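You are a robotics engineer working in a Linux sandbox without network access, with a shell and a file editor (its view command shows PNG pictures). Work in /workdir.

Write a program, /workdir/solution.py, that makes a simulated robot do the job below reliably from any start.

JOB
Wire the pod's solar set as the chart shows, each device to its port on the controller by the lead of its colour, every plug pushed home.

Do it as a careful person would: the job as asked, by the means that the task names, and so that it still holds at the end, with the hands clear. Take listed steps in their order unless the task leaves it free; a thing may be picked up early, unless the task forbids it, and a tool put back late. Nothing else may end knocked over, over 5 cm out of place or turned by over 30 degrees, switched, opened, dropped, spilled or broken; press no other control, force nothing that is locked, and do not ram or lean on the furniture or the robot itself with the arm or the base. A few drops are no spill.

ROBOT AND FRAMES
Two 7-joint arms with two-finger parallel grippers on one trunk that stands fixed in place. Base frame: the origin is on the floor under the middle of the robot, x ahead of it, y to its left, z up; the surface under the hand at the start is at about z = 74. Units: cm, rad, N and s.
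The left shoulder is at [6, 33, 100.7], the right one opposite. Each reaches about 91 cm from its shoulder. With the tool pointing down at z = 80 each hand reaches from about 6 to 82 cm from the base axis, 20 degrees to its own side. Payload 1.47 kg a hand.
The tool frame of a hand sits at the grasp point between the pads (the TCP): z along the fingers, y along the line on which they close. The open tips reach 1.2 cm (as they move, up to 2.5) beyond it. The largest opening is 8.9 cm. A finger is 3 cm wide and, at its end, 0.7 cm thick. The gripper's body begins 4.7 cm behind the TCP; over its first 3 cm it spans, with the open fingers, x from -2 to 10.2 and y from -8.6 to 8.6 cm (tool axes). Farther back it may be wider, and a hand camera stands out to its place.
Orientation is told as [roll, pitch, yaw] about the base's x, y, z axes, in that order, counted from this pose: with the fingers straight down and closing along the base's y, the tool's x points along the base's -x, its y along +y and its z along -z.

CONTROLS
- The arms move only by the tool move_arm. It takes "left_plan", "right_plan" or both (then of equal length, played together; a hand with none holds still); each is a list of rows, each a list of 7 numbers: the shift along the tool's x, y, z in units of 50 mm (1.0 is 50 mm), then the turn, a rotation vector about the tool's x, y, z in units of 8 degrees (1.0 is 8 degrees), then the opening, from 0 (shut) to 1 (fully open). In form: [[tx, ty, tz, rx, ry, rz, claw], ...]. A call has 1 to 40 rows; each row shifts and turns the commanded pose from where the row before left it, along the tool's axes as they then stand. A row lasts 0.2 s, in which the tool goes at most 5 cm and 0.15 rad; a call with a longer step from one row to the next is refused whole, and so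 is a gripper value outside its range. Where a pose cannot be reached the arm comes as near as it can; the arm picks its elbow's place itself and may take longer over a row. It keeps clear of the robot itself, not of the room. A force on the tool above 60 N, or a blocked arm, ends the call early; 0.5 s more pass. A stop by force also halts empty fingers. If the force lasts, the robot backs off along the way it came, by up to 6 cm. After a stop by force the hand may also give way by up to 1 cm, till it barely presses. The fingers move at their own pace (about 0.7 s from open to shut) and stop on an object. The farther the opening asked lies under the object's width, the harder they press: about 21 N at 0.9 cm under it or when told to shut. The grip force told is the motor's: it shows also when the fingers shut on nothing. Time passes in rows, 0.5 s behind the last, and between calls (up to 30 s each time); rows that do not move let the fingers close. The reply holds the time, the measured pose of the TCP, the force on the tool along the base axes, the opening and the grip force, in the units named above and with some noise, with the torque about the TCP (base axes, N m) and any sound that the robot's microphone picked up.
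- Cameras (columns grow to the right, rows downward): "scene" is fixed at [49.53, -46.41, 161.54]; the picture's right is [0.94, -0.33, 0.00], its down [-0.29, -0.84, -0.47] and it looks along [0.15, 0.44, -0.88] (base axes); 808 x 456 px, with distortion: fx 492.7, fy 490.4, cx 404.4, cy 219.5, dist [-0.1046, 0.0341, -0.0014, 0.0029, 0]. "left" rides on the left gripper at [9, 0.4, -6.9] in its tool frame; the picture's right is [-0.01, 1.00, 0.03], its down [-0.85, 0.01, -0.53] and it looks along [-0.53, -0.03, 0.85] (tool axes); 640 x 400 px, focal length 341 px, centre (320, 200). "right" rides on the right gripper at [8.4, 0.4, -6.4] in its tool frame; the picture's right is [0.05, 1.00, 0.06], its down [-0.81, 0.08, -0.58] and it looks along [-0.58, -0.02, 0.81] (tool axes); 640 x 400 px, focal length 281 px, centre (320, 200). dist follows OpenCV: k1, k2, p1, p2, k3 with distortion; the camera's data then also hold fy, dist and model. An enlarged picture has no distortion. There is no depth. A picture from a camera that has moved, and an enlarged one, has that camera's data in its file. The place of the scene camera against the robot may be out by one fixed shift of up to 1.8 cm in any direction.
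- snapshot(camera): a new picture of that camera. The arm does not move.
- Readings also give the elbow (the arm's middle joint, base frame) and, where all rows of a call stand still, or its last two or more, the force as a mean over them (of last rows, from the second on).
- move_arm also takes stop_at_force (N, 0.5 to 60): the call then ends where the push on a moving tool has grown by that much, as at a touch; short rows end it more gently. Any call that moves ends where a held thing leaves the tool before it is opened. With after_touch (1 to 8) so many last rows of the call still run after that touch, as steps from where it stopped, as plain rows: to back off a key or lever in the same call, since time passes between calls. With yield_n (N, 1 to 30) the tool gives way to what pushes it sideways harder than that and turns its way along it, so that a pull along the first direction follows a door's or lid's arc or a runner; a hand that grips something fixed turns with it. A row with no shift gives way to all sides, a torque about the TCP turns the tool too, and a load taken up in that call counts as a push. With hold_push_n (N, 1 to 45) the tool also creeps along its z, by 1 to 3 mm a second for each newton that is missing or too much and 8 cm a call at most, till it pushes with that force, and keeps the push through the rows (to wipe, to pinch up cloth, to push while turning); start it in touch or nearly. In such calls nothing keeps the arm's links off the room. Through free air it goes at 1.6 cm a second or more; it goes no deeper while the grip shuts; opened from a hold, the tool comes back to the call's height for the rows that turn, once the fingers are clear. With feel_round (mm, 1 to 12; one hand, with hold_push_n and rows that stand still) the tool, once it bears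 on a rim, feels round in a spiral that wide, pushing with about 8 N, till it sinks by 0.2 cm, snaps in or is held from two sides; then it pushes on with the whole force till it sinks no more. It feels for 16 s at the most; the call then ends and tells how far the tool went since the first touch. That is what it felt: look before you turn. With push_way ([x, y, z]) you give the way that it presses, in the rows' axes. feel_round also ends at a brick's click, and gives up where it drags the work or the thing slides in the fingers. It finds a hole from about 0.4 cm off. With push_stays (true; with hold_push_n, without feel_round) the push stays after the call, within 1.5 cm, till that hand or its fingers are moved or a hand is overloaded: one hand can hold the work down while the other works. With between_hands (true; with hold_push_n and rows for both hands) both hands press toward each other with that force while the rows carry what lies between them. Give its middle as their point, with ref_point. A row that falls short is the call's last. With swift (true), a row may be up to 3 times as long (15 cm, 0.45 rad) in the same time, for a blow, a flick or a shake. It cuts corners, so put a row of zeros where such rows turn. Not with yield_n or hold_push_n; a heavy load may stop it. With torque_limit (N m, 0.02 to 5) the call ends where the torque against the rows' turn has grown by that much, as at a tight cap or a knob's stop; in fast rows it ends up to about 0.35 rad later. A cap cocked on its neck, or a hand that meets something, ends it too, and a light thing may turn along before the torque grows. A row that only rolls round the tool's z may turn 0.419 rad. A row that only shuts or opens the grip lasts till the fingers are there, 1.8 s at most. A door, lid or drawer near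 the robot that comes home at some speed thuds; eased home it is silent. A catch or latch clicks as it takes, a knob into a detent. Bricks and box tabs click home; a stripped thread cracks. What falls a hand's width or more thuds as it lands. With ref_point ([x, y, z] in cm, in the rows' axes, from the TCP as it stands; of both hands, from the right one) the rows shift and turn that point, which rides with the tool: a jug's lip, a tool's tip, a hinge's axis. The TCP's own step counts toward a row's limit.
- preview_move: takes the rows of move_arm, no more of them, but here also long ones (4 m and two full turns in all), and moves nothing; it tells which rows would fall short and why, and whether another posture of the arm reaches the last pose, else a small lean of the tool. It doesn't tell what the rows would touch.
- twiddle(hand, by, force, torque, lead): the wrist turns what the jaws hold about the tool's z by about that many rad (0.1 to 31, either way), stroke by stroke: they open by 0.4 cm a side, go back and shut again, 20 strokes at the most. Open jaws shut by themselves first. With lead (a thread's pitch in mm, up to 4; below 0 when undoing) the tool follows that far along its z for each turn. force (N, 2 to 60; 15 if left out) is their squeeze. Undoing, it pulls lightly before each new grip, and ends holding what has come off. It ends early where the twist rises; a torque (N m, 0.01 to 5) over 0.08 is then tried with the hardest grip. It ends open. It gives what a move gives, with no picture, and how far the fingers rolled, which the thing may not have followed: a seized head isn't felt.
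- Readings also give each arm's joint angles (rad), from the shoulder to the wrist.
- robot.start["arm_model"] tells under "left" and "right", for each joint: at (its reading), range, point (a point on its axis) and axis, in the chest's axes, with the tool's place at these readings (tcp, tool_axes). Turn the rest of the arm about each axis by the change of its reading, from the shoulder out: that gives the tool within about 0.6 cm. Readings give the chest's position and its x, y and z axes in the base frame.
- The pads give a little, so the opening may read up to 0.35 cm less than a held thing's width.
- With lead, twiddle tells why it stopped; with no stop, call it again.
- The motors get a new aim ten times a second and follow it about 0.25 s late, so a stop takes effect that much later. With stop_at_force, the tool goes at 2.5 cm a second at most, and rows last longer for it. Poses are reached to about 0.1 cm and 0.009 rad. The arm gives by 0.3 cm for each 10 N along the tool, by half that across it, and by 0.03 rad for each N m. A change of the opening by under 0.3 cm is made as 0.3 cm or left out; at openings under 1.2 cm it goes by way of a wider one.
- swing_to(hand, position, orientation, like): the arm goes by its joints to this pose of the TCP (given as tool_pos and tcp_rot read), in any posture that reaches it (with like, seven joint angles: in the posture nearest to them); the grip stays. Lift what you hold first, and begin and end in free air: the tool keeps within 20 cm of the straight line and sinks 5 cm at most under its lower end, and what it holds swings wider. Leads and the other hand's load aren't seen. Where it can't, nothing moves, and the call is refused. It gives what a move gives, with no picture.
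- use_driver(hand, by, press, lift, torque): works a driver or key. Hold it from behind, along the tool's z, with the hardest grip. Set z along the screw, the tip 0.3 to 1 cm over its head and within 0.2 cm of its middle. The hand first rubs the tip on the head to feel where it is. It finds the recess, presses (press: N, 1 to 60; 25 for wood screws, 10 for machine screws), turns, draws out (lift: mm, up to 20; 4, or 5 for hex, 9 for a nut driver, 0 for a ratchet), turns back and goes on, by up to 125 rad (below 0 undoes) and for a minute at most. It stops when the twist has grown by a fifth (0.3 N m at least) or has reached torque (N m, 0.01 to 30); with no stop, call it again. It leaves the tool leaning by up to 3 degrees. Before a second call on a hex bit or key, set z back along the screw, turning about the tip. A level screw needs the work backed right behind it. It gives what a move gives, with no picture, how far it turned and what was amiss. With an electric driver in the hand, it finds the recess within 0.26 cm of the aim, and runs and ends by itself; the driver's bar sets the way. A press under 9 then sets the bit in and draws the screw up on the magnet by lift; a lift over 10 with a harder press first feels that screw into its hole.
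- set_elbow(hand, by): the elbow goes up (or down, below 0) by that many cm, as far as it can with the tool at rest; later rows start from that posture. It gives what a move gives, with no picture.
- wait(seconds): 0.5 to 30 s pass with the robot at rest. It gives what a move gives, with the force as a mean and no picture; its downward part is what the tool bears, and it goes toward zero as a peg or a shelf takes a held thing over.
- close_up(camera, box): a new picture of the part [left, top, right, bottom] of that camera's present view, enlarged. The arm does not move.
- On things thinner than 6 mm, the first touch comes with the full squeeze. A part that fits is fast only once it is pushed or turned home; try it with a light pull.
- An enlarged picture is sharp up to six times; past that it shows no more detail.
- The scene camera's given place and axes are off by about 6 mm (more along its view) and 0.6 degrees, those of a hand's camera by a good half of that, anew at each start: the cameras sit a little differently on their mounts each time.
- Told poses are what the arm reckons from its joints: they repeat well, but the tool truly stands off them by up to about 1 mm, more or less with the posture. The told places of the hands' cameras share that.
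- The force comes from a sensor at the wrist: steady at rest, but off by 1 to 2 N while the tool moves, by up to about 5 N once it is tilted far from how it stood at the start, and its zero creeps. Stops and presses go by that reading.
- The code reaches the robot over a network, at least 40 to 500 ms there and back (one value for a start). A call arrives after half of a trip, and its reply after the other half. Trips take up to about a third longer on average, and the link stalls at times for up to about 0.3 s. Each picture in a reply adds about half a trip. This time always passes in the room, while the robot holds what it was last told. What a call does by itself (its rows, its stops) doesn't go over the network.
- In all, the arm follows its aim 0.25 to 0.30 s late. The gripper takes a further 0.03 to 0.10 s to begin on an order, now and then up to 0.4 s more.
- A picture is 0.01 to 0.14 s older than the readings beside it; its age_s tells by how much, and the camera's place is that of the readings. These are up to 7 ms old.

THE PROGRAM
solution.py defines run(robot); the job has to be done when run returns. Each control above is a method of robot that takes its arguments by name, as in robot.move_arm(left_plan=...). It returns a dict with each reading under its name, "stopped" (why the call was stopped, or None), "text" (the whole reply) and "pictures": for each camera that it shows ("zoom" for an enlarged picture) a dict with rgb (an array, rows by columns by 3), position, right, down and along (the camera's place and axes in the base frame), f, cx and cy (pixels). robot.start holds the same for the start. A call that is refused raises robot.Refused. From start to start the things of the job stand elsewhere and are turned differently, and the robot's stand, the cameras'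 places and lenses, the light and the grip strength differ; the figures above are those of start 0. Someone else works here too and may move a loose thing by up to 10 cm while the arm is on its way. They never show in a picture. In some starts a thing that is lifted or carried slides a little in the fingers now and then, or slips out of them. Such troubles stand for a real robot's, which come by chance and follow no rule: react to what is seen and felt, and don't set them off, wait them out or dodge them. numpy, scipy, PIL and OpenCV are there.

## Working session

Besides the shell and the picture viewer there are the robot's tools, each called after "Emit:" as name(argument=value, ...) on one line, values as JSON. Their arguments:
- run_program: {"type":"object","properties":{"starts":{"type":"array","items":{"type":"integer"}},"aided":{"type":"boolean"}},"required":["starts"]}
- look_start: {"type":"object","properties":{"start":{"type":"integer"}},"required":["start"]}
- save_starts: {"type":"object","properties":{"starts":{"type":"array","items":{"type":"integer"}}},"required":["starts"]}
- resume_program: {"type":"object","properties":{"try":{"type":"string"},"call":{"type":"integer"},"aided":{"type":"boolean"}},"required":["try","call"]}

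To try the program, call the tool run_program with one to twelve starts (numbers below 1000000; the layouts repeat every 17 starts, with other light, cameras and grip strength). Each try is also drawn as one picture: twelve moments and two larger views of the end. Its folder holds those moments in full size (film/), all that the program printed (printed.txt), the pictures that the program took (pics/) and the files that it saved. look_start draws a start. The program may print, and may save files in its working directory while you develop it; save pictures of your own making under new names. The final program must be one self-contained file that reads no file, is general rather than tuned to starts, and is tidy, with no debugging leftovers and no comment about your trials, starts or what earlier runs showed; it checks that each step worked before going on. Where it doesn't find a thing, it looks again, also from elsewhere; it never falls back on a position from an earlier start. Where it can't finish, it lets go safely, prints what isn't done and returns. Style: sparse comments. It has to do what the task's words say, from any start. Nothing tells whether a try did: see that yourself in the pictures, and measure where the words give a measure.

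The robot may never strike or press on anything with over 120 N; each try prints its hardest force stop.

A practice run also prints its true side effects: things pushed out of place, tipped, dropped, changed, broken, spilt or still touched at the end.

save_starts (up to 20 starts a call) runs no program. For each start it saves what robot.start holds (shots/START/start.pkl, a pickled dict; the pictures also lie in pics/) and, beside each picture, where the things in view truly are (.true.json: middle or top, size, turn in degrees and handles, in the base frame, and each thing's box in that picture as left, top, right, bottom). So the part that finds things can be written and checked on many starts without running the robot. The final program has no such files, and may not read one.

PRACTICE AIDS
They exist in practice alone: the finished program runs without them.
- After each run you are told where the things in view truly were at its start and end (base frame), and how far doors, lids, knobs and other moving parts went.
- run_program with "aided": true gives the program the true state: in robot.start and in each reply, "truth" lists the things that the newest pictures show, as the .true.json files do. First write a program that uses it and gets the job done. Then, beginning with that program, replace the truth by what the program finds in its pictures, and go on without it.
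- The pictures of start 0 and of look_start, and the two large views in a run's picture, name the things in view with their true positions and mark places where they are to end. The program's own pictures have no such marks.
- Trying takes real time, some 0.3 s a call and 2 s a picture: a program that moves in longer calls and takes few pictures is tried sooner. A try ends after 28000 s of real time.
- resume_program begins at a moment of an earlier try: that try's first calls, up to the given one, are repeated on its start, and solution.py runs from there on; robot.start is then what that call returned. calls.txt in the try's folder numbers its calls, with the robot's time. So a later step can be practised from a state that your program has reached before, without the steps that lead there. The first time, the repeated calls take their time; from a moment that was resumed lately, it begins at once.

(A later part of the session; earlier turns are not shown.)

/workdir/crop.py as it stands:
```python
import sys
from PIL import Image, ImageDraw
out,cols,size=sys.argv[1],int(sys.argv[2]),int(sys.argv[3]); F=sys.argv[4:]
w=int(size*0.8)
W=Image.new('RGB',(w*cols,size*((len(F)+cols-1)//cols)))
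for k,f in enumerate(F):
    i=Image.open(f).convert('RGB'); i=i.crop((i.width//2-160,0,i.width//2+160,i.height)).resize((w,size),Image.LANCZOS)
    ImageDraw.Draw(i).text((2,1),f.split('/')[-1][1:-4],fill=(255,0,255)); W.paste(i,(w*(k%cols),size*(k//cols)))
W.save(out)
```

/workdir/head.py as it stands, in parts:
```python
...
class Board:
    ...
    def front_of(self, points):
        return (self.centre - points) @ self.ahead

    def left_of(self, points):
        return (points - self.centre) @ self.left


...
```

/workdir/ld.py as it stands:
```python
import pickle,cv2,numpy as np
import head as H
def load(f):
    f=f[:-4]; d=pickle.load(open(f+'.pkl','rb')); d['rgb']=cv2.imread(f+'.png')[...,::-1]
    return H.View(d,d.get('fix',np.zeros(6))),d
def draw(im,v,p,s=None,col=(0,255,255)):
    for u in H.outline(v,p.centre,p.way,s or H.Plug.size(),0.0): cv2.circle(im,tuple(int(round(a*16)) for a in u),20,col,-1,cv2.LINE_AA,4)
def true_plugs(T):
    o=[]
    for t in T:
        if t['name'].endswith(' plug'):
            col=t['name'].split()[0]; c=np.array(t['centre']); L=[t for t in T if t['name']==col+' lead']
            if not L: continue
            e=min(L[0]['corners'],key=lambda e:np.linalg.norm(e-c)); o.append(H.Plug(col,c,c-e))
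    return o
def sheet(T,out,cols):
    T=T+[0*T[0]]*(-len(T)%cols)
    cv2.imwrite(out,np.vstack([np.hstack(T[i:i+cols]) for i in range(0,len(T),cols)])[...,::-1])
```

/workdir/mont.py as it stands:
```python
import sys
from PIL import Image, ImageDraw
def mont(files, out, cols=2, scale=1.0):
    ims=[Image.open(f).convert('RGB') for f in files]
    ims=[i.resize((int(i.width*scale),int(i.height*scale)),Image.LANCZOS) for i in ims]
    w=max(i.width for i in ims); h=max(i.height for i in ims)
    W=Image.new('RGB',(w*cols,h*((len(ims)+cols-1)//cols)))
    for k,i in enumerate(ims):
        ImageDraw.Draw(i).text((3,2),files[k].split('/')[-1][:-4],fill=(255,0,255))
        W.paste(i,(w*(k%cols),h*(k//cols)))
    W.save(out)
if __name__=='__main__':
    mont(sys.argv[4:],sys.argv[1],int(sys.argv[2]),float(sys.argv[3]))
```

Emit:
run_program(starts=[34,35,36,37,38,39], aided=true)

```text
start 34: the program ran to its end; ended at 63 s after 52 calls; force stops 0; side effects: none; picture: runs/011_start34/film.png
truly, at the start (base frame, cm): yellow lead middle [49.5, -6.1, 74.4]; yellow plug middle [54.4, 17.1, 74.7], turned 166.0 degrees; yellow plug middle [45.9, -29.6, 74.7], turned -11.0 degrees; red lead middle [63.0, 15.0, 74.3]; red plug middle [66.8, 37.5, 74.7], turned -17.0 degrees; red plug middle [64.2, -8.0, 74.7], turned 175.0 degrees; purple lead middle [49.7, 2.2, 74.4]; purple plug middle [54.8, 25.4, 74.7], turned -19.0 degrees; purple plug middle [48.5, -21.4, 74.7], turned -173.0 degrees; blue lead middle [59.0, -10.2, 74.3]; blue plug middle [64.8, 13.0, 74.7], turned -165.0 degrees; blue plug middle [53.3, -33.4, 74.7], turned 52.0 degrees; green lead middle [58.4, 12.2, 74.3]; green plug middle [61.7, 35.9, 74.7], turned 18.0 degrees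; green plug middle [55.6, -11.6, 74.7], turned -3.0 degrees; water bottle middle [41.5, -46.5, 84.0], turned -101.0 degrees
truly, at the end (base frame, cm): yellow lead middle [49.5, -6.1, 74.4]; yellow plug middle [54.4, 17.1, 74.7], turned 166.0 degrees; yellow plug middle [45.9, -29.6, 74.7], turned -11.0 degrees; red lead middle [63.0, 15.0, 74.3]; red plug middle [66.8, 37.5, 74.7], turned -17.0 degrees; red plug middle [64.2, -8.0, 74.7], turned 175.0 degrees; purple lead middle [49.7, 2.2, 74.4]; purple plug middle [54.8, 25.4, 74.7], turned -19.0 degrees; purple plug middle [48.5, -21.4, 74.7], turned -173.0 degrees; blue lead middle [59.0, -10.2, 74.3]; blue plug middle [64.8, 13.0, 74.7], turned -165.0 degrees; blue plug middle [53.3, -33.4, 74.7], turned 52.0 degrees; green lead middle [58.4, 12.2, 74.3]; green plug middle [61.7, 35.9, 74.7], turned 18.0 degrees; green plug middle [55.6, -11.6, 74.7], turned -3.0 degrees; water bottle middle [41.5, -46.5, 84.0], turned -101.0 degrees

start 35: the program ran to its end; ended at 82 s after 52 calls; force stops 0; side effects: none; picture: runs/011_start35/film.png
truly, at the start (base frame, cm): yellow lead middle [49.7, -8.2, 73.4]; yellow plug middle [48.5, 15.1, 73.7], turned 172.0 degrees; yellow plug middle [46.4, -31.3, 73.7], turned -18.0 degrees; red lead middle [59.6, 18.3, 73.3]; red plug middle [54.0, 41.4, 73.7], turned 16.0 degrees; red plug middle [62.5, -5.4, 73.7], turned -175.0 degrees; purple lead middle [45.2, 1.1, 73.3]; purple plug middle [44.0, 24.9, 73.7], turned 6.0 degrees; purple plug middle [43.6, -22.5, 73.7], turned 168.0 degrees; blue lead middle [58.4, -6.3, 73.4]; blue plug middle [56.9, 15.5, 73.7], turned -39.0 degrees; blue plug middle [60.1, -27.9, 73.7], turned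 -44.0 degrees; green lead middle [51.4, 13.3, 73.3]; green plug middle [49.0, 35.8, 73.7], turned -30.0 degrees; green plug middle [55.4, -9.9, 73.7], turned -178.0 degrees
truly, at the end (base frame, cm): yellow lead middle [49.7, -8.2, 73.4]; yellow plug middle [48.5, 15.1, 73.7], turned 172.0 degrees; yellow plug middle [46.4, -31.3, 73.7], turned -18.0 degrees; red lead middle [59.6, 18.3, 73.3]; red plug middle [54.0, 41.4, 73.7], turned 16.0 degrees; red plug middle [62.5, -5.4, 73.7], turned -175.0 degrees; purple lead middle [45.2, 1.1, 73.3]; purple plug middle [44.0, 24.9, 73.7], turned 6.0 degrees; purple plug middle [43.6, -22.5, 73.7], turned 168.0 degrees; blue lead middle [58.4, -6.3, 73.4]; blue plug middle [56.9, 15.5, 73.7], turned -39.0 degrees; blue plug middle [60.1, -27.9, 73.7], turned -44.0 degrees; green lead middle [51.4, 13.3, 73.3]; green plug middle [49.0, 35.8, 73.7], turned -30.0 degrees; green plug middle [55.4, -9.9, 73.7], turned -178.0 degrees; fudge box middle [34.3, -50.4, 80.5], turned 170.0 degrees

start 36: the program ran to its end; ended at 65 s after 52 calls; force stops 0; side effects: none; picture: runs/011_start36/film.png
truly, at the start (base frame, cm): yellow lead middle [41.5, -9.7, 74.7]; yellow plug middle [44.5, 12.3, 74.9], turned -42.0 degrees; yellow plug middle [47.4, -32.5, 74.9], turned -159.0 degrees; red lead middle [62.7, 11.0, 74.5]; red plug middle [65.8, 34.7, 74.9], turned 170.0 degrees; red plug middle [59.6, -12.8, 74.9], turned -7.0 degrees; purple lead middle [45.3, -2.3, 74.5]; purple plug middle [48.3, 21.4, 74.9], turned 13.0 degrees; purple plug middle [42.3, -26.0, 74.9], turned 162.0 degrees; blue lead middle [52.2, -10.9, 74.5]; blue plug middle [55.3, 11.2, 74.9], turned -155.0 degrees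; blue plug middle [54.7, -33.2, 74.9], turned 25.0 degrees; green lead middle [58.8, 3.5, 74.5]; green plug middle [58.6, 27.5, 74.9], turned 23.0 degrees; green plug middle [59.4, -20.4, 74.9], turned 170.0 degrees; chutney jar middle [41.9, 38.8, 79.0], turned -125.0 degrees
truly, at the end (base frame, cm): yellow lead middle [41.5, -9.7, 74.7]; yellow plug middle [44.5, 12.3, 74.9], turned -42.0 degrees; yellow plug middle [47.4, -32.5, 74.9], turned -159.0 degrees; red lead middle [62.7, 11.0, 74.5]; red plug middle [65.8, 34.7, 74.9], turned 170.0 degrees; red plug middle [59.6, -12.8, 74.9], turned -7.0 degrees; purple lead middle [45.3, -2.3, 74.5]; purple plug middle [48.3, 21.4, 74.9], turned 13.0 degrees; purple plug middle [42.3, -26.0, 74.9], turned 162.0 degrees; blue lead middle [52.2, -10.9, 74.5]; blue plug middle [55.3, 11.2, 74.9], turned -155.0 degrees; blue plug middle [54.7, -33.2, 74.9], turned 25.0 degrees; green lead middle [58.8, 3.5, 74.5]; green plug middle [58.6, 27.5, 74.9], turned 23.0 degrees; green plug middle [59.4, -20.4, 74.9], turned 170.0 degrees; chutney jar middle [41.9, 38.8, 79.0], turned -125.0 degrees

start 37: the program ran to its end; ended at 65 s after 52 calls; force stops 0; side effects: none; picture: runs/011_start37/film.png
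truly, at the start (base frame, cm): yellow lead middle [41.5, -10.8, 73.6]; yellow plug middle [54.7, 8.4, 73.9], turned -52.0 degrees; yellow plug middle [40.4, -31.6, 73.8], turned -130.0 degrees; red lead middle [63.0, 5.7, 73.5]; red plug middle [63.3, 29.6, 73.8], turned 1.0 degrees; red plug middle [63.5, -18.2, 74.2], turned 171.0 degrees; purple lead middle [49.5, -1.1, 73.6]; purple plug middle [51.5, 20.3, 73.8], turned -37.0 degrees; purple plug middle [46.4, -22.7, 73.8], turned 148.0 degrees; blue lead middle [62.7, -22.7, 73.5]; blue plug middle [55.8, -1.1, 73.8], turned -134.0 degrees; blue plug middle [63.2, -46.6, 73.8], turned 1.0 degrees; green lead middle [52.6, -7.3, 73.7]; green plug middle [54.5, 15.8, 73.8], turned 158.0 degrees; green plug middle [57.3, -30.5, 73.8], turned 16.0 degrees; baked bean tin middle [37.4, -50.9, 78.6], turned 50.0 degrees
truly, at the end (base frame, cm): yellow lead middle [41.5, -10.8, 73.6]; yellow plug middle [54.7, 8.4, 73.9], turned -52.0 degrees; yellow plug middle [40.4, -31.6, 73.8], turned -130.0 degrees; red lead middle [63.0, 5.7, 73.5]; red plug middle [63.3, 29.6, 73.8], turned 1.0 degrees; red plug middle [63.5, -18.2, 74.2], turned 171.0 degrees; purple lead middle [49.5, -1.1, 73.6]; purple plug middle [46.4, -22.7, 73.8], turned 148.0 degrees; blue lead middle [62.7, -22.7, 73.5]; blue plug middle [55.8, -1.1, 73.8], turned -134.0 degrees; blue plug middle [63.2, -46.6, 73.8], turned 1.0 degrees; green lead middle [52.6, -7.3, 73.7]; green plug middle [57.3, -30.5, 73.8], turned 16.0 degrees; baked bean tin middle [37.4, -50.9, 78.6], turned 50.0 degrees

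start 38: the program ran to its end; ended at 72 s after 54 calls; force stops 0; side effects: none; picture: runs/011_start38/film.png
truly, at the start (base frame, cm): yellow lead middle [52.5, -0.5, 74.4]; yellow plug middle [52.4, 23.3, 74.7], turned 176.0 degrees; yellow plug middle [47.0, -23.0, 74.7], turned -33.0 degrees; red lead middle [66.3, 14.3, 74.3]; red plug middle [64.5, 38.1, 74.7], turned 24.0 degrees; red plug middle [66.7, -9.7, 74.7], turned 175.0 degrees; purple lead middle [55.9, 14.4, 74.4]; purple plug middle [61.1, 36.3, 74.7], turned -38.0 degrees; purple plug middle [46.2, -7.1, 74.7], turned 158.0 degrees; blue lead middle [62.9, -1.4, 74.4]; blue plug middle [55.7, 20.6, 74.7], turned 35.0 degrees; blue plug middle [58.4, -22.7, 74.7], turned -60.0 degrees; green lead middle [59.9, 4.8, 74.3]; green plug middle [64.9, 28.0, 74.7], turned 171.0 degrees; green plug middle [59.4, -18.9, 74.7], turned 5.0 degrees
truly, at the end (base frame, cm): yellow lead middle [52.5, -0.5, 74.4]; yellow plug middle [52.4, 23.3, 74.7], turned 176.0 degrees; yellow plug middle [47.0, -23.0, 74.7], turned -33.0 degrees; red lead middle [66.3, 14.3, 74.3]; red plug middle [64.5, 38.1, 74.7], turned 24.0 degrees; red plug middle [66.7, -9.7, 74.7], turned 175.0 degrees; purple lead middle [55.9, 14.4, 74.4]; purple plug middle [61.1, 36.3, 74.7], turned -38.0 degrees; purple plug middle [46.2, -7.1, 74.7], turned 158.0 degrees; blue lead middle [62.9, -1.4, 74.4]; blue plug middle [55.7, 20.6, 74.7], turned 35.0 degrees; blue plug middle [58.4, -22.7, 74.7], turned -60.0 degrees; green lead middle [59.9, 4.8, 74.3]; green plug middle [64.9, 28.0, 74.7], turned 171.0 degrees; green plug middle [59.4, -18.9, 74.7], turned 5.0 degrees; tea caddy middle [54.3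, 58.5, 81.0], turned -127.0 degrees

start 39: the program ran to its end; ended at 94 s after 52 calls; force stops 0; side effects: none; picture: runs/011_start39/film.png
truly, at the start (base frame, cm): yellow lead middle [48.5, 2.4, 74.1]; yellow plug middle [40.3, 23.8, 74.4], turned -163.0 degrees; yellow plug middle [46.3, -19.2, 74.4], turned -36.0 degrees; red lead middle [57.8, 18.5, 74.0]; red plug middle [51.7, 40.6, 74.4], turned 14.0 degrees; red plug middle [60.4, -5.1, 74.4], turned -172.0 degrees; purple lead middle [46.4, 23.3, 74.1]; purple plug middle [50.0, 46.2, 74.4], turned 6.0 degrees; purple plug middle [41.5, 0.7, 74.4], turned -171.0 degrees; blue lead middle [54.6, -5.5, 74.2]; blue plug middle [56.0, 18.0, 74.4], turned -8.0 degrees; blue plug middle [48.1, -27.2, 74.4], turned 141.0 degrees; green lead middle [56.8, 3.6, 74.0]; green plug middle [52.1, 24.7, 74.4], turned 12.0 degrees; green plug middle [59.0, -19.3, 74.4], turned -157.0 degrees
truly, at the end (base frame, cm): yellow lead middle [48.5, 2.4, 74.1]; yellow plug middle [46.3, -19.2, 74.4], turned -36.0 degrees; red lead middle [57.8, 18.5, 74.0]; red plug middle [51.7, 40.6, 74.4], turned 14.0 degrees; red plug middle [60.4, -5.1, 74.4], turned -172.0 degrees; purple lead middle [46.4, 23.3, 74.1]; purple plug middle [50.0, 46.2, 74.4], turned 6.0 degrees; purple plug middle [41.5, 0.7, 74.4], turned -171.0 degrees; blue lead middle [54.6, -5.5, 74.2]; blue plug middle [56.0, 18.0, 74.4], turned -8.0 degrees; blue plug middle [48.1, -27.2, 74.4], turned 141.0 degrees; green lead middle [56.8, 3.6, 74.0]; green plug middle [52.1, 24.7, 74.4], turned 12.0 degrees; green plug middle [59.0, -19.3, 74.4], turned -157.0 degrees; tea caddy middle [37.0, -46.3, 80.7], turned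 -164.0 degrees; parts bin middle [59.4, -47.0, 79.9], turned -75.0 degrees
```

Emit:
run_program(starts=[40,41,42,43,44,96,46,47,48,49,50], aided=true)

```text
start 40: the program crashed; ended at 53 s after 32 calls; force stops 0; side effects: none; picture: runs/012_start40/film.png
truly, at the start (base frame, cm): yellow lead middle [47.6, -8.1, 74.4]; yellow plug middle [45.6, 15.9, 74.8], turned 30.0 degrees; yellow plug middle [49.6, -32.0, 74.8], turned 14.0 degrees; red lead middle [51.0, -4.0, 74.5]; red plug middle [62.9, 16.6, 74.8], turned 137.0 degrees; red plug middle [41.1, -25.8, 74.8], turned -25.0 degrees; purple lead middle [61.1, 8.5, 74.4]; purple plug middle [60.3, 32.2, 74.8], turned 14.0 degrees; purple plug middle [61.8, -15.5, 74.8], turned -175.0 degrees; blue lead middle [59.0, -14.8, 74.5]; blue plug middle [59.1, 9.3, 74.8], turned 178.0 degrees; blue plug middle [60.5, -38.8, 74.8], turned 3.0 degrees; green lead middle [50.3, 0.0, 74.6]; green plug middle [49.1, 23.7, 74.8], turned -167.0 degrees; green plug middle [53.0, -23.8, 74.8], turned 9.0 degrees; firewood log middle [43.1, -53.6, 86.1], turned 124.0 degrees
truly, at the end (base frame, cm): yellow lead middle [47.6, -8.1, 74.4]; yellow plug middle [45.6, 15.9, 74.8], turned 30.0 degrees; yellow plug middle [49.6, -32.0, 74.8], turned 14.0 degrees; red lead middle [51.0, -4.0, 74.5]; red plug middle [62.9, 16.6, 74.8], turned 137.0 degrees; red plug middle [41.1, -25.8, 74.8], turned -25.0 degrees; purple lead middle [61.1, 8.5, 74.4]; purple plug middle [60.3, 32.2, 74.8], turned 14.0 degrees; purple plug middle [61.8, -15.5, 74.8], turned -175.0 degrees; blue lead middle [59.0, -14.8, 74.5]; blue plug middle [59.1, 9.3, 74.8], turned 178.0 degrees; blue plug middle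 [60.5, -38.8, 74.8], turned 3.0 degrees; green lead middle [50.3, 0.0, 74.6]; green plug middle [49.1, 23.7, 74.8], turned -167.0 degrees; green plug middle [53.0, -23.8, 74.8], turned 9.0 degrees; dishwasher tablet box middle [39.5, 46.8, 82.9], turned -147.0 degrees
Traceback (most recent call last):
  File "solution.py", line 599, in run
    board=survey(hands); pickle.dump(board.sockets,open('sockets.pkl','wb'))
  File "solution.py", line 423, in survey
    raise Setback("a socket isn't in sight")
<run_path>.Setback: a socket isn't in sight

start 41: the program ran to its end; ended at 85 s after 52 calls; force stops 0; side effects: none; picture: runs/012_start41/film.png
truly, at the start (base frame, cm): yellow lead middle [47.7, -17.8, 74.1]; yellow plug middle [48.3, 5.9, 74.5], turned 4.0 degrees; yellow plug middle [42.8, -40.4, 74.5], turned -30.0 degrees; red lead middle [58.3, 8.5, 74.1]; red plug middle [57.6, 32.4, 74.5], turned 18.0 degrees; red plug middle [59.6, -15.5, 74.5], turned 7.0 degrees; purple lead middle [44.2, 7.6, 74.1]; purple plug middle [43.9, 31.2, 74.5], turned 1.0 degrees; purple plug middle [37.3, -14.6, 74.5], turned 146.0 degrees; blue lead middle [56.0, -10.2, 74.1]; blue plug middle [59.4, 12.9, 74.5], turned -16.0 degrees; blue plug middle [57.1, -33.6, 74.5], turned 162.0 degrees; green lead middle [46.8, 0.0, 74.1]; green plug middle [49.8, 23.8, 74.5], turned 133.0 degrees; green plug middle [43.8, -23.7, 74.5], turned -3.0 degrees; poncho box middle [36.6, 53.4, 82.8], turned 40.0 degrees
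truly, at the end (base frame, cm): yellow lead middle [47.7, -17.8, 74.1]; yellow plug middle [48.3, 5.9, 74.5], turned 4.0 degrees; yellow plug middle [42.8, -40.4, 74.5], turned -30.0 degrees; red lead middle [58.3, 8.5, 74.1]; red plug middle [57.6, 32.4, 74.5], turned 18.0 degrees; red plug middle [59.6, -15.5, 74.5], turned 7.0 degrees; purple lead middle [44.2, 7.6, 74.1]; purple plug middle [37.3, -14.6, 74.5], turned 146.0 degrees; blue lead middle [56.0, -10.2, 74.1]; blue plug middle [59.4, 12.9, 74.5], turned -16.0 degrees; blue plug middle [57.1, -33.6, 74.5], turned 162.0 degrees; green lead middle [46.8, 0.0, 74.1]; green plug middle [43.8, -23.7, 74.5], turned -3.0 degrees
truly, parts that move: electrical kit case lid turns from 0 (shut) to 105 (open) degrees: -0 at the start, -0 to -0 on the way, -0 at the end

start 42: the program crashed; ended at 47 s after 32 calls; force stops 0; side effects: none; picture: runs/012_start42/film.png
truly, at the start (base frame, cm): yellow lead middle [55.5, -10.8, 73.8]; yellow plug middle [56.0, 13.0, 74.2], turned -4.0 degrees; yellow plug middle [58.7, -34.3, 74.2], turned 177.0 degrees; red lead middle [63.1, 10.2, 73.8]; red plug middle [58.8, 33.7, 74.2], turned 13.0 degrees; red plug middle [66.6, -13.6, 74.2], turned -168.0 degrees; purple lead middle [44.8, 16.8, 73.8]; purple plug middle [53.0, 35.2, 74.1], turned -59.0 degrees; purple plug middle [52.2, -4.1, 74.1], turned -149.0 degrees; blue lead middle [59.0, -14.0, 73.9]; blue plug middle [56.6, 8.7, 74.2], turned -17.0 degrees; blue plug middle [69.1, -35.4, 74.1], turned -154.0 degrees; green lead middle [64.7, -3.9, 74.2]; green plug middle [57.8, 19.0, 74.2], turned -167.0 degrees; green plug middle [68.8, -27.0, 74.3], turned -33.0 degrees
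truly, at the end (base frame, cm): yellow lead middle [55.5, -10.8, 73.8]; yellow plug middle [56.0, 13.0, 74.2], turned -4.0 degrees; yellow plug middle [58.7, -34.3, 74.2], turned 177.0 degrees; red lead middle [63.1, 10.2, 73.8]; red plug middle [58.8, 33.7, 74.2], turned 13.0 degrees; red plug middle [66.6, -13.6, 74.2], turned -168.0 degrees; purple lead middle [44.8, 16.8, 73.8]; purple plug middle [53.0, 35.2, 74.1], turned -59.0 degrees; purple plug middle [52.2, -4.1, 74.1], turned -149.0 degrees; blue lead middle [59.0, -14.0, 73.9]; blue plug middle [56.6, 8.7, 74.2], turned -17.0 degrees; blue plug middle [69.1, -35.4, 74.1], turned -154.0 degrees; green lead middle [64.7, -3.9, 74.2]; green plug middle [57.8, 19.0, 74.2], turned -167.0 degrees; green plug middle [68.8, -27.0, 74.3], turned -33.0 degrees
Traceback (most recent call last):
  File "solution.py", line 599, in run
    board=survey(hands); pickle.dump(board.sockets,open('sockets.pkl','wb'))
  File "solution.py", line 423, in survey
    raise Setback("a socket isn't in sight")
<run_path>.Setback: a socket isn't in sight

start 43: the program ran to its end; ended at 70 s after 52 calls; force stops 0; side effects: none; picture: runs/012_start43/film.png
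truly, at the start (base frame, cm): yellow lead middle [44.0, 2.8, 73.5]; yellow plug middle [53.8, 22.2, 73.8], turned -55.0 degrees; yellow plug middle [45.8, -20.1, 73.8], turned -167.0 degrees; red lead middle [57.5, 7.1, 73.4]; red plug middle [56.7, 30.8, 73.8], turned 174.0 degrees; red plug middle [60.9, -16.5, 73.8], turned 9.0 degrees; purple lead middle [44.2, 11.1, 73.4]; purple plug middle [42.5, 34.8, 73.8], turned 2.0 degrees; purple plug middle [46.9, -12.6, 73.8], turned 6.0 degrees; blue lead middle [53.4, -16.8, 73.4]; blue plug middle [52.8, 4.9, 73.8], turned -33.0 degrees; blue plug middle [56.1, -38.8, 73.8], turned -23.0 degrees; green lead middle [58.7, -5.2, 73.5]; green plug middle [59.4, 18.4, 73.8], turned -10.0 degrees; green plug middle [60.6, -29.0, 73.8], turned 15.0 degrees
truly, at the end (base frame, cm): yellow lead middle [44.0, 2.8, 73.5]; yellow plug middle [53.8, 22.2, 73.8], turned -55.0 degrees; yellow plug middle [45.8, -20.1, 73.8], turned -167.0 degrees; red lead middle [57.5, 7.1, 73.4]; red plug middle [56.7, 30.8, 73.8], turned 174.0 degrees; red plug middle [60.9, -16.5, 73.8], turned 9.0 degrees; purple lead middle [44.2, 11.1, 73.4]; purple plug middle [46.9, -12.6, 73.8], turned 6.0 degrees; blue lead middle [53.4, -16.8, 73.4]; blue plug middle [52.8, 4.9, 73.8], turned -33.0 degrees; blue plug middle [56.1, -38.8, 73.8], turned -23.0 degrees; green lead middle [58.7, -5.2, 73.5]; green plug middle [59.4, 18.4, 73.8], turned -10.0 degrees; green plug middle [60.6, -29.0, 73.8], turned 15.0 degrees

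start 44: the program ran to its end; ended at 72 s after 54 calls; force stops 0; side effects: none; picture: runs/012_start44/film.png
truly, at the start (base frame, cm): yellow lead middle [44.8, -8.4, 73.5]; yellow plug middle [42.0, 14.5, 73.9], turned 172.0 degrees; yellow plug middle [48.7, -31.2, 73.9], turned -11.0 degrees; red lead middle [60.2, 16.0, 73.6]; red plug middle [61.0, 39.9, 73.9], turned -179.0 degrees; red plug middle [62.7, -7.6, 74.3], turned 24.0 degrees; purple lead middle [53.4, 9.6, 73.5]; purple plug middle [56.7, 32.5, 73.9], turned 179.0 degrees; purple plug middle [59.1, -11.7, 73.9], turned 40.0 degrees; blue lead middle [60.8, -7.0, 73.6]; blue plug middle [63.1, 16.8, 73.9], turned -13.0 degrees; blue plug middle [59.4, -30.9, 73.9], turned 173.0 degrees; green lead middle [62.2, 7.4, 73.5]; green plug middle [62.7, 31.3, 73.9], turned 171.0 degrees; green plug middle [63.1, -16.6, 73.9], turned -1.0 degrees; firewood log middle [44.0, -50.8, 85.2], turned 48.0 degrees
truly, at the end (base frame, cm): yellow lead middle [44.8, -8.4, 73.5]; yellow plug middle [48.7, -31.2, 73.9], turned -11.0 degrees; red lead middle [60.2, 16.0, 73.6]; red plug middle [61.0, 39.9, 73.9], turned -179.0 degrees; red plug middle [62.7, -7.6, 74.3], turned 24.0 degrees; purple lead middle [53.4, 9.6, 73.5]; purple plug middle [56.7, 32.5, 73.9], turned 179.0 degrees; purple plug middle [59.1, -11.7, 73.9], turned 40.0 degrees; blue lead middle [60.8, -7.0, 73.6]; blue plug middle [63.1, 16.8, 73.9], turned -13.0 degrees; blue plug middle [59.4, -30.9, 73.9], turned 173.0 degrees; green lead middle [62.2, 7.4, 73.5]; green plug middle [62.7, 31.3, 73.9], turned 171.0 degrees; green plug middle [63.1, -16.6, 73.9], turned -1.0 degrees; firewood log middle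 [44.0, -50.8, 85.2], turned 48.0 degrees

start 96: the program ran to its end; ended at 74 s after 52 calls; force stops 0; side effects: none; picture: runs/012_start96/film.png
truly, at the start (base frame, cm): yellow lead middle [53.3, -13.6, 74.2]; yellow plug middle [48.2, 7.0, 74.3], turned -14.0 degrees; yellow plug middle [59.5, -34.0, 74.3], turned 166.0 degrees; red lead middle [61.0, 5.1, 74.0]; red plug middle [57.1, 28.7, 74.3], turned 24.0 degrees; red plug middle [64.9, -18.5, 74.3], turned 22.0 degrees; purple lead middle [53.2, -3.9, 74.0]; purple plug middle [49.1, 18.1, 74.3], turned -134.0 degrees; purple plug middle [48.9, -27.2, 74.3], turned -18.0 degrees; blue lead middle [63.7, -19.6, 74.0]; blue plug middle [60.3, 3.6, 74.3], turned 5.0 degrees; blue plug middle [61.9, -41.4, 74.3], turned -37.0 degrees; green lead middle [54.9, -10.7, 74.1]; green plug middle [57.9, 12.8, 74.3], turned 176.0 degrees; green plug middle [55.7, -33.3, 74.3], turned 18.0 degrees
truly, at the end (base frame, cm): yellow lead middle [53.3, -13.6, 74.2]; yellow plug middle [48.2, 7.0, 74.3], turned -14.0 degrees; yellow plug middle [59.5, -34.0, 74.3], turned 166.0 degrees; red lead middle [61.0, 5.1, 74.0]; red plug middle [57.1, 28.7, 74.3], turned 24.0 degrees; red plug middle [64.9, -18.5, 74.3], turned 22.0 degrees; purple lead middle [53.2, -3.9, 74.0]; purple plug middle [49.1, 18.1, 74.3], turned -134.0 degrees; purple plug middle [48.9, -27.2, 74.3], turned -18.0 degrees; blue lead middle [63.7, -19.6, 74.0]; blue plug middle [60.3, 3.6, 74.3], turned 5.0 degrees; blue plug middle [61.9, -41.4, 74.3], turned -37.0 degrees; green lead middle [54.9, -10.7, 74.1]; green plug middle [57.9, 12.8, 74.3], turned 176.0 degrees; green plug middle [55.7, -33.3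, 74.3], turned 18.0 degrees; firewood log middle [49.2, -57.7, 85.7], turned 170.0 degrees

start 46: the program ran to its end; ended at 77 s after 52 calls; force stops 0; side effects: none; picture: runs/012_start46/film.png
truly, at the start (base frame, cm): yellow lead middle [53.1, -18.7, 73.4]; yellow plug middle [54.5, 4.9, 73.7], turned 173.0 degrees; yellow plug middle [56.1, -41.2, 73.7], turned -148.0 degrees; red lead middle [59.7, 1.8, 73.4]; red plug middle [63.2, 24.9, 73.7], turned 175.0 degrees; red plug middle [62.6, -20.4, 73.7], turned -150.0 degrees; purple lead middle [46.4, 4.5, 73.4]; purple plug middle [43.4, 28.0, 73.7], turned -160.0 degrees; purple plug middle [49.8, -19.1, 73.7], turned 7.0 degrees; blue lead middle [56.6, -9.2, 73.4]; blue plug middle [55.2, 14.6, 73.7], turned -173.0 degrees; blue plug middle [58.2, -33.0, 73.7], turned 161.0 degrees; green lead middle [52.3, 1.2, 73.4]; green plug middle [59.4, 24.1, 73.7], turned 75.0 degrees; green plug middle [45.3, -21.6, 73.7], turned -13.0 degrees
truly, at the end (base frame, cm): yellow lead middle [53.1, -18.7, 73.4]; yellow plug middle [54.5, 4.9, 73.7], turned 173.0 degrees; yellow plug middle [56.1, -41.2, 73.7], turned -148.0 degrees; red lead middle [59.7, 1.8, 73.4]; red plug middle [63.2, 24.9, 73.7], turned 175.0 degrees; red plug middle [62.6, -20.4, 73.7], turned -150.0 degrees; purple lead middle [46.4, 4.5, 73.4]; purple plug middle [49.8, -19.1, 73.7], turned 7.0 degrees; blue lead middle [56.6, -9.2, 73.4]; blue plug middle [55.2, 14.6, 73.7], turned -173.0 degrees; blue plug middle [58.2, -33.0, 73.7], turned 161.0 degrees; green lead middle [52.3, 1.2, 73.4]; green plug middle [59.4, 24.1, 73.7], turned 75.0 degrees; green plug middle [45.3, -21.6, 73.7], turned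 -13.0 degrees; tea caddy middle [41.0, 49.2, 80.1], turned 13.0 degrees

start 47: the program ran to its end; ended at 83 s after 54 calls; force stops 0; side effects: none; picture: runs/012_start47/film.png
truly, at the start (base frame, cm): yellow lead middle [60.2, -14.8, 74.7]; yellow plug middle [68.5, 7.3, 75.0], turned -17.0 degrees; yellow plug middle [59.1, -37.4, 75.0], turned -157.0 degrees; red lead middle [66.4, -6.5, 74.6]; red plug middle [67.2, 17.4, 75.0], turned 3.0 degrees; red plug middle [65.7, -30.5, 75.0], turned 7.0 degrees; purple lead middle [59.8, 1.5, 74.7]; purple plug middle [62.8, 24.6, 75.0], turned 167.0 degrees; purple plug middle [47.7, -16.9, 75.0], turned -21.0 degrees; blue lead middle [66.7, -28.0, 74.6]; blue plug middle [68.1, -4.1, 75.0], turned 159.0 degrees; blue plug middle [65.2, -51.9, 75.0], turned 44.0 degrees; green lead middle [56.5, -5.5, 74.6]; green plug middle [55.4, 18.2, 75.0], turned 51.0 degrees; green plug middle [52.9, -28.8, 75.0], turned -18.0 degrees; firewood log middle [47.1, -61.4, 86.3], turned 126.0 degrees
truly, at the end (base frame, cm): yellow lead middle [60.2, -14.8, 74.7]; yellow plug middle [68.5, 7.3, 75.0], turned -17.0 degrees; yellow plug middle [59.1, -37.4, 75.0], turned -157.0 degrees; red lead middle [66.4, -6.5, 74.6]; red plug middle [67.2, 17.4, 75.0], turned 3.0 degrees; red plug middle [65.7, -30.5, 75.0], turned 7.0 degrees; purple lead middle [59.8, 1.5, 74.7]; purple plug middle [62.8, 24.6, 75.0], turned 167.0 degrees; purple plug middle [47.7, -16.9, 75.0], turned -21.0 degrees; blue lead middle [66.7, -28.0, 74.6]; blue plug middle [68.1, -4.1, 75.0], turned 159.0 degrees; blue plug middle [65.2, -51.9, 75.0], turned 44.0 degrees; green lead middle [56.5, -5.5, 74.6];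 green plug middle [55.4, 18.2, 75.0], turned 51.0 degrees; green plug middle [52.9, -28.8, 75.0], turned -18.0 degrees; tea caddy middle [62.1, 49.8, 81.3], turned -173.0 degrees

start 48: the program crashed; ended at 52 s after 32 calls; force stops 0; side effects: none; picture: runs/012_start48/film.png
truly, at the start (base frame, cm): yellow lead middle [50.3, 5.6, 74.8]; yellow plug middle [42.7, 28.1, 75.0], turned -158.0 degrees; yellow plug middle [48.8, -16.5, 75.0], turned -47.0 degrees; red lead middle [64.2, 17.7, 74.7]; red plug middle [62.8, 41.7, 75.0], turned 13.0 degrees; red plug middle [65.6, -6.3, 75.0], turned 23.0 degrees; purple lead middle [54.0, 16.2, 75.1]; purple plug middle [60.3, 37.5, 75.0], turned -163.0 degrees; purple plug middle [46.1, -5.3, 75.0], turned -19.0 degrees; blue lead middle [62.2, -0.7, 74.8]; blue plug middle [65.7, 22.8, 75.0], turned -5.0 degrees; blue plug middle [56.0, -23.4, 75.0], turned 175.0 degrees; green lead middle [59.2, -8.6, 74.8]; green plug middle [58.5, 13.4, 75.0], turned -33.0 degrees; green plug middle [67.1, -30.8, 75.0], turned -170.0 degrees; water bottle middle [54.6, 58.3, 84.3], turned 60.0 degrees
truly, at the end (base frame, cm): yellow lead middle [50.3, 5.6, 74.8]; yellow plug middle [42.7, 28.1, 75.0], turned -158.0 degrees; yellow plug middle [48.8, -16.5, 75.0], turned -47.0 degrees; red lead middle [64.2, 17.7, 74.7]; red plug middle [62.8, 41.7, 75.0], turned 13.0 degrees; red plug middle [65.6, -6.3, 75.0], turned 23.0 degrees; purple lead middle [54.0, 16.2, 75.1]; purple plug middle [60.3, 37.5, 75.0], turned -163.0 degrees; purple plug middle [46.1, -5.3, 75.0], turned -19.0 degrees; blue lead middle [62.2, -0.7, 74.8]; blue plug middle [65.7, 22.8, 75.0], turned -5.0 degrees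; blue plug middle [56.0, -23.4, 75.0], turned 175.0 degrees; green lead middle [59.2, -8.6, 74.8]; green plug middle [58.5, 13.4, 75.0], turned -33.0 degrees; green plug middle [67.1, -30.8, 75.0], turned -170.0 degrees; water bottle middle [54.6, 58.3, 84.3], turned 60.0 degrees
Traceback (most recent call last):
  File "solution.py", line 599, in run
    board=survey(hands); pickle.dump(board.sockets,open('sockets.pkl','wb'))
  File "solution.py", line 423, in survey
    raise Setback("a socket isn't in sight")
<run_path>.Setback: a socket isn't in sight

start 49: the program ran to its end; ended at 81 s after 52 calls; force stops 0; side effects: none; picture: runs/012_start49/film.png
truly, at the start (base frame, cm): yellow lead middle [53.0, -17.8, 75.0]; yellow plug middle [52.0, 5.8, 75.3], turned -10.0 degrees; yellow plug middle [61.2, -39.5, 75.3], turned -141.0 degrees; red lead middle [59.0, -0.9, 75.0]; red plug middle [54.5, 22.4, 75.3], turned -163.0 degrees; red plug middle [61.3, -24.7, 75.3], turned 87.0 degrees; purple lead middle [41.8, -10.1, 75.0]; purple plug middle [48.3, 11.5, 75.3], turned 153.0 degrees; purple plug middle [46.5, -32.2, 75.3], turned 23.0 degrees; blue lead middle [51.4, -18.5, 75.0]; blue plug middle [49.2, 5.3, 75.3], turned 175.0 degrees; blue plug middle [53.6, -42.4, 75.3], turned 33.0 degrees; green lead middle [51.2, -14.5, 75.2]; green plug middle [54.8, 8.8, 75.3], turned -19.0 degrees; green plug middle [47.5, -37.7, 75.3], turned 156.0 degrees; poncho box middle [49.1, 43.2, 83.7], turned -170.0 degrees
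truly, at the end (base frame, cm): yellow lead middle [53.0, -17.8, 75.0]; yellow plug middle [52.0, 5.8, 75.3], turned -10.0 degrees; yellow plug middle [61.2, -39.5, 75.3], turned -141.0 degrees; red lead middle [59.0, -0.9, 75.0]; red plug middle [54.5, 22.4, 75.3], turned -163.0 degrees; red plug middle [61.3, -24.7, 75.3], turned 87.0 degrees; purple lead middle [41.8, -10.1, 75.0]; purple plug middle [48.3, 11.5, 75.3], turned 153.0 degrees; purple plug middle [46.5, -32.2, 75.3], turned 23.0 degrees; blue lead middle [51.4, -18.5, 75.0]; blue plug middle [49.2, 5.3, 75.3], turned 175.0 degrees; blue plug middle [53.6, -42.4, 75.3], turned 33.0 degrees; green lead middle [51.2, -14.5, 75.2]; green plug middle [54.8, 8.8, 75.3], turned -19.0 degrees; green plug middle [47.5, -37.7, 75.3], turned 156.0 degrees; poncho box middle [49.1, 43.2, 83.7], turned -170.0 degrees

start 50: the program ran to its end; ended at 78 s after 52 calls; force stops 0; side effects: none; picture: runs/012_start50/film.png
truly, at the start (base frame, cm): yellow lead middle [43.7, 1.7, 75.1]; yellow plug middle [41.2, 25.6, 75.5], turned 31.0 degrees; yellow plug middle [46.2, -22.1, 75.5], turned 17.0 degrees; red lead middle [54.9, 17.8, 75.1]; red plug middle [58.4, 37.6, 75.5], turned -46.0 degrees; red plug middle [57.3, -4.1, 75.5], turned -17.0 degrees; purple lead middle [48.6, 21.6, 75.1]; purple plug middle [50.1, 45.5, 75.5], turned 173.0 degrees; purple plug middle [47.2, -2.3, 75.5], turned -2.0 degrees; blue lead middle [54.0, -9.0, 75.1]; blue plug middle [55.3, 13.7, 75.5], turned -14.0 degrees; blue plug middle [53.2, -29.9, 75.5], turned -64.0 degrees; green lead middle [47.9, 9.8, 75.5]; green plug middle [44.0, 32.5, 75.5], turned 24.0 degrees; green plug middle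 [46.9, -13.2, 75.5], turned -157.0 degrees
truly, at the end (base frame, cm): yellow lead middle [43.7, 1.7, 75.1]; yellow plug middle [41.2, 25.6, 75.5], turned 31.0 degrees; yellow plug middle [46.2, -22.1, 75.5], turned 17.0 degrees; red lead middle [54.9, 17.8, 75.1]; red plug middle [58.4, 37.6, 75.5], turned -46.0 degrees; red plug middle [57.3, -4.1, 75.5], turned -17.0 degrees; purple lead middle [48.6, 21.6, 75.1]; purple plug middle [50.1, 45.5, 75.5], turned 173.0 degrees; purple plug middle [47.2, -2.3, 75.5], turned -2.0 degrees; blue lead middle [54.0, -9.0, 75.1]; blue plug middle [55.3, 13.7, 75.5], turned -14.0 degrees; blue plug middle [53.2, -29.9, 75.5], turned -64.0 degrees; green lead middle [47.9, 9.8, 75.5]; green plug middle [44.0, 32.5, 75.5], turned 24.0 degrees; green plug middle [46.9, -13.2, 75.5], turned -157.0 degrees; parts bin middle [65.4, -54.5, 81.3], turned -111.0 degrees
truly, parts that move: electrical kit case lid turns from 0 (shut) to 105 (open) degrees: -0 at the start, -0 to -0 on the way, -0 at the end
```

```bash
cd /workdir; python3 mont.py v/a.png 5 0.6 runs/01[12]_*/p*left_chart.png;  python3 mont.py v/b.png 5 0.6 runs/01[12]_*/p*right_park.png; grep -h sockets runs/01[12]_*/log.txt | cut -c1-50
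```

```text
[32] sockets [11 10  9  8 11  5  8  9  7  4] [[ 69
[32] sockets [11  9  9  9 10  4  9  8  6  5] [[ 66
[32] sockets [11 10  9 11 11  6  9  8  7  4] [[ 67
[32] sockets [11 10  8  8 11  5  9  7  5  4] [[ 67
[34] sockets [12 11 11 10 11  5 10 10  5  4] [[ 72
[32] sockets [10 10  9  9 10  5  8  8  7  5] [[ 65
[32] sockets [11 10 10 11 11  0  9  9  0  0] [[ 67
[32] sockets [10  9 10 10 10  5  9  9  6  4] [[ 63
[32] sockets [11  9  9 10 10  5  9  9  0  0] [[ 69
[32] sockets [11  9  8  9 11  5  9  8  8  5] [[ 64
[34] sockets [12 11 10  9 12  6  9 10  6  4] [[ 67
[32] sockets [11 11  8 12 11  6  9  9  8  5] [[ 68
[34] sockets [12 10 10 10 11  7  9  8  4  3] [[ 72
[32] sockets [11 10  8  9 10  0  8  9  7  0] [[ 70
[32] sockets [10 10  9  9 10  6  8  9  6  4] [[ 68
[32] sockets [11 10  8 10 11  5  9  8  8  4] [[ 64
[32] sockets [11 11  9  9 11  5  8 10  8  4] [[ 70
```

View /workdir/v/a.png

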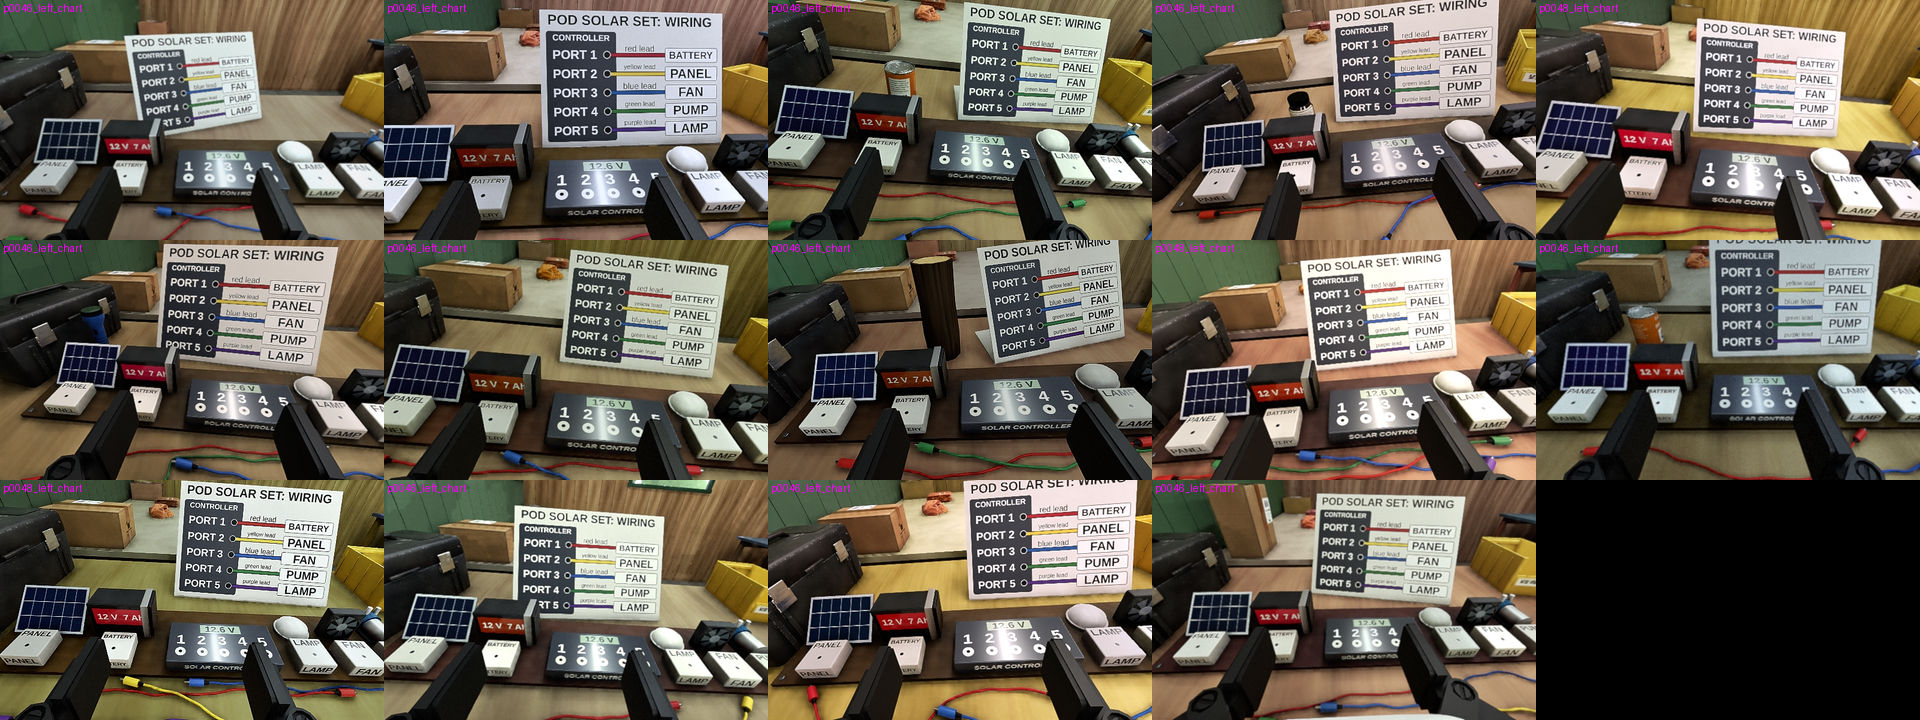

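View /workdir/v/b.png

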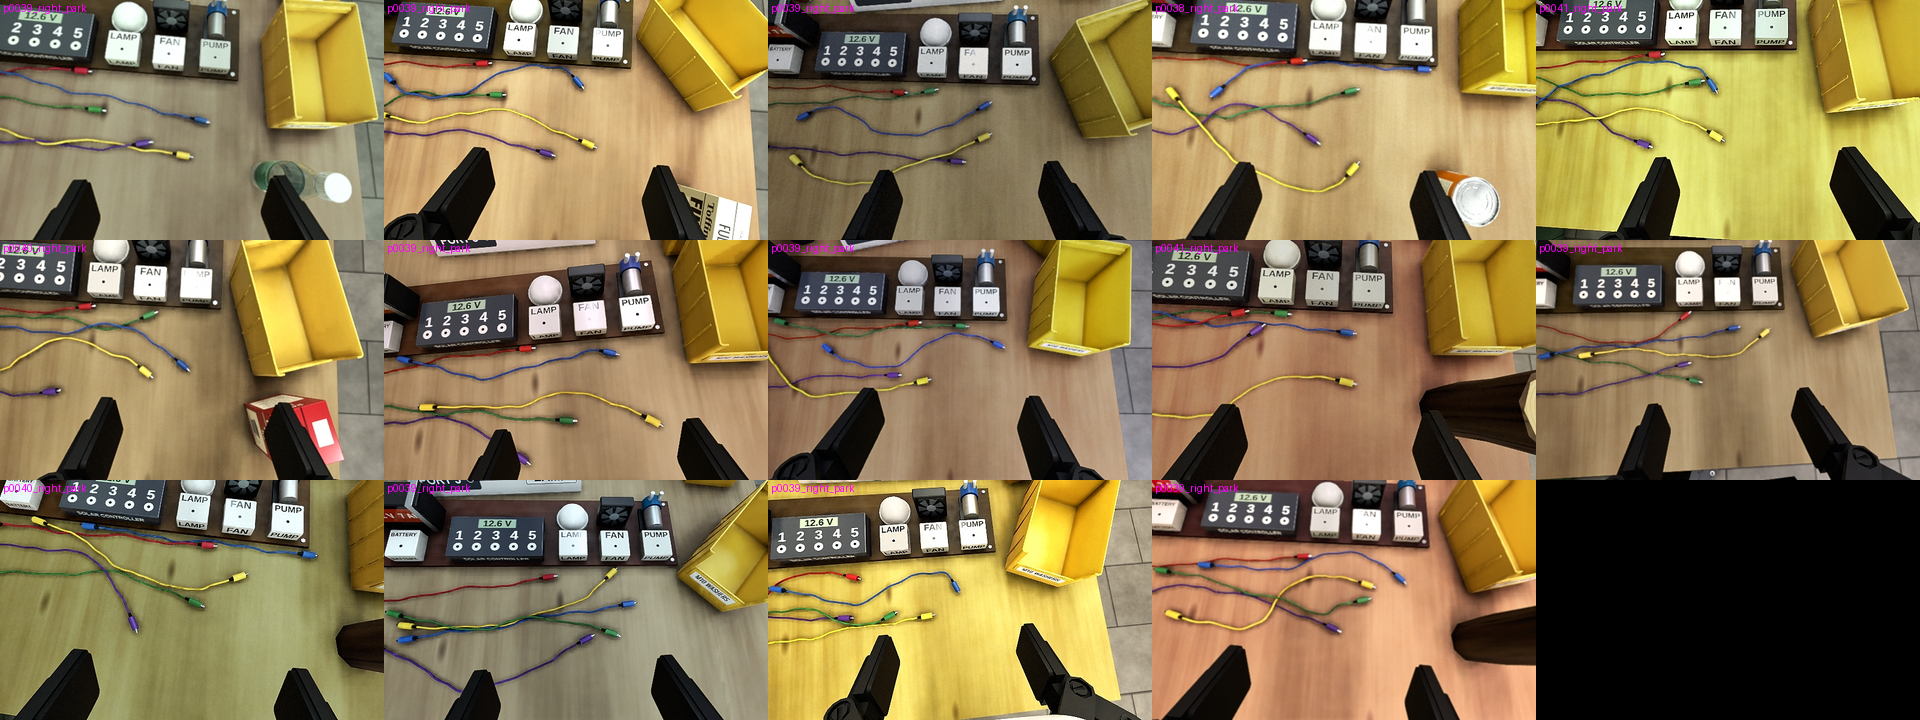

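```bash
cd /workdir
cat > t_s.py <<'E'
from ld import *; import glob
from head import *
for f in sorted(glob.glob('runs/01[12]_*/sockets.pkl')):
    b=Board(pickle.load(open(f,'rb'))); v,d=load(glob.glob(f[:-11]+'*left_park.png')[0]); z=np.median([t['centre'][2] for t in d['truth'] if 'plug' in t['name']]); L=[t['size'][2] for t in d['truth'] if 'plug' in t['name']][0]
    print(f[5:16],b.left_of(b.sockets)[[0,5,6,7,8,9]],b.front_of(b.sockets)[5:],(b.sockets[:,2]-z+.65*L/4.4)[[2,5,6,7,8,9]],L)
E
python3 t_s.py; python3 crop.py v/a.png 10 240 runs/01[12]_*/p*zyellow.png
```

```text
011_start34 [  8.15  35.99  20.49 -17.51 -27.2  -37.03] [-0.21 -0.17 -0.18 -0.06 -0.19] [3.8  3.79 3.79 3.79 3.79 3.78] 4.4
011_start35 [  8.27  36.    20.49 -17.49 -27.17 -36.98] [-0.17 -0.13 -0.14 -0.03 -0.13] [3.85 3.82 3.84 3.92 3.94 3.94] 4.5
011_start36 [  8.26  36.08  20.54 -17.52 -27.22 -37.01] [-0.2  -0.15 -0.17 -0.06 -0.17] [3.74 3.7  3.74 3.74 3.78 3.81] 4.4
011_start37 [  8.43  36.05  20.54 -17.52 -27.22 -36.99] [-0.12 -0.11 -0.11 -0.04 -0.13] [3.91 3.95 3.9  3.91 3.92 3.94] 4.5
011_start38 [  8.56  35.96  20.5  -17.49 -27.18 -36.99] [-0.09 -0.07 -0.06 -0.01 -0.04] [3.93 3.95 3.93 3.92 3.95 3.93] 4.6
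011_start39 [  8.35  35.96  20.48 -17.5  -27.25 -37.05] [-0.13 -0.09 -0.14 -0.05 -0.14] [3.86 3.85 3.88 3.82 3.8  3.84] 4.5
012_start41 [  8.36  36.08  20.54 -17.43 -27.04 -36.72] [-0.05 -0.08 -0.13 -0.09 -0.2 ] [4.01 3.88 3.97 4.07 4.16 4.19] 4.5
012_start43 [  8.33  35.97  20.5  -17.51 -27.23 -37.  ] [-0.14 -0.11 -0.16 -0.07 -0.16] [3.86 3.87 3.88 3.82 3.85 3.9 ] 4.5
012_start44 [  8.61  36.02  20.51 -17.5  -27.19 -36.97] [-0.07 -0.05 -0.05 -0.02 -0.04] [4.03 3.97 4.   4.02 4.03 4.05] 4.7
012_start46 [  8.12  36.07  20.52 -17.5  -27.18 -36.97] [-0.24 -0.19 -0.16 -0.03 -0.16] [3.86 3.77 3.8  3.9  3.92 3.91] 4.4
012_start47 [  8.18  35.96  20.47 -17.49 -27.2  -36.99] [-0.21 -0.14 -0.19 -0.1  -0.2 ] [3.67 3.69 3.73 3.68 3.63 3.66] 4.4
012_start49 [  8.21  36.    20.53 -17.51 -27.19 -36.96] [-0.17 -0.14 -0.17 -0.04 -0.14] [3.85 3.89 3.86 3.87 3.88 3.9 ] 4.4
012_start50 [  8.36  36.    20.5  -17.52 -27.23 -37.03] [-0.14 -0.11 -0.12 -0.03 -0.11] [3.91 3.89 3.9  3.93 3.92 3.93] 4.5
012_start96 [  8.19  35.95  20.47 -17.5  -27.2  -37.  ] [-0.19 -0.16 -0.17 -0.06 -0.17] [3.81 3.86 3.84 3.8  3.79 3.79] 4.4
```

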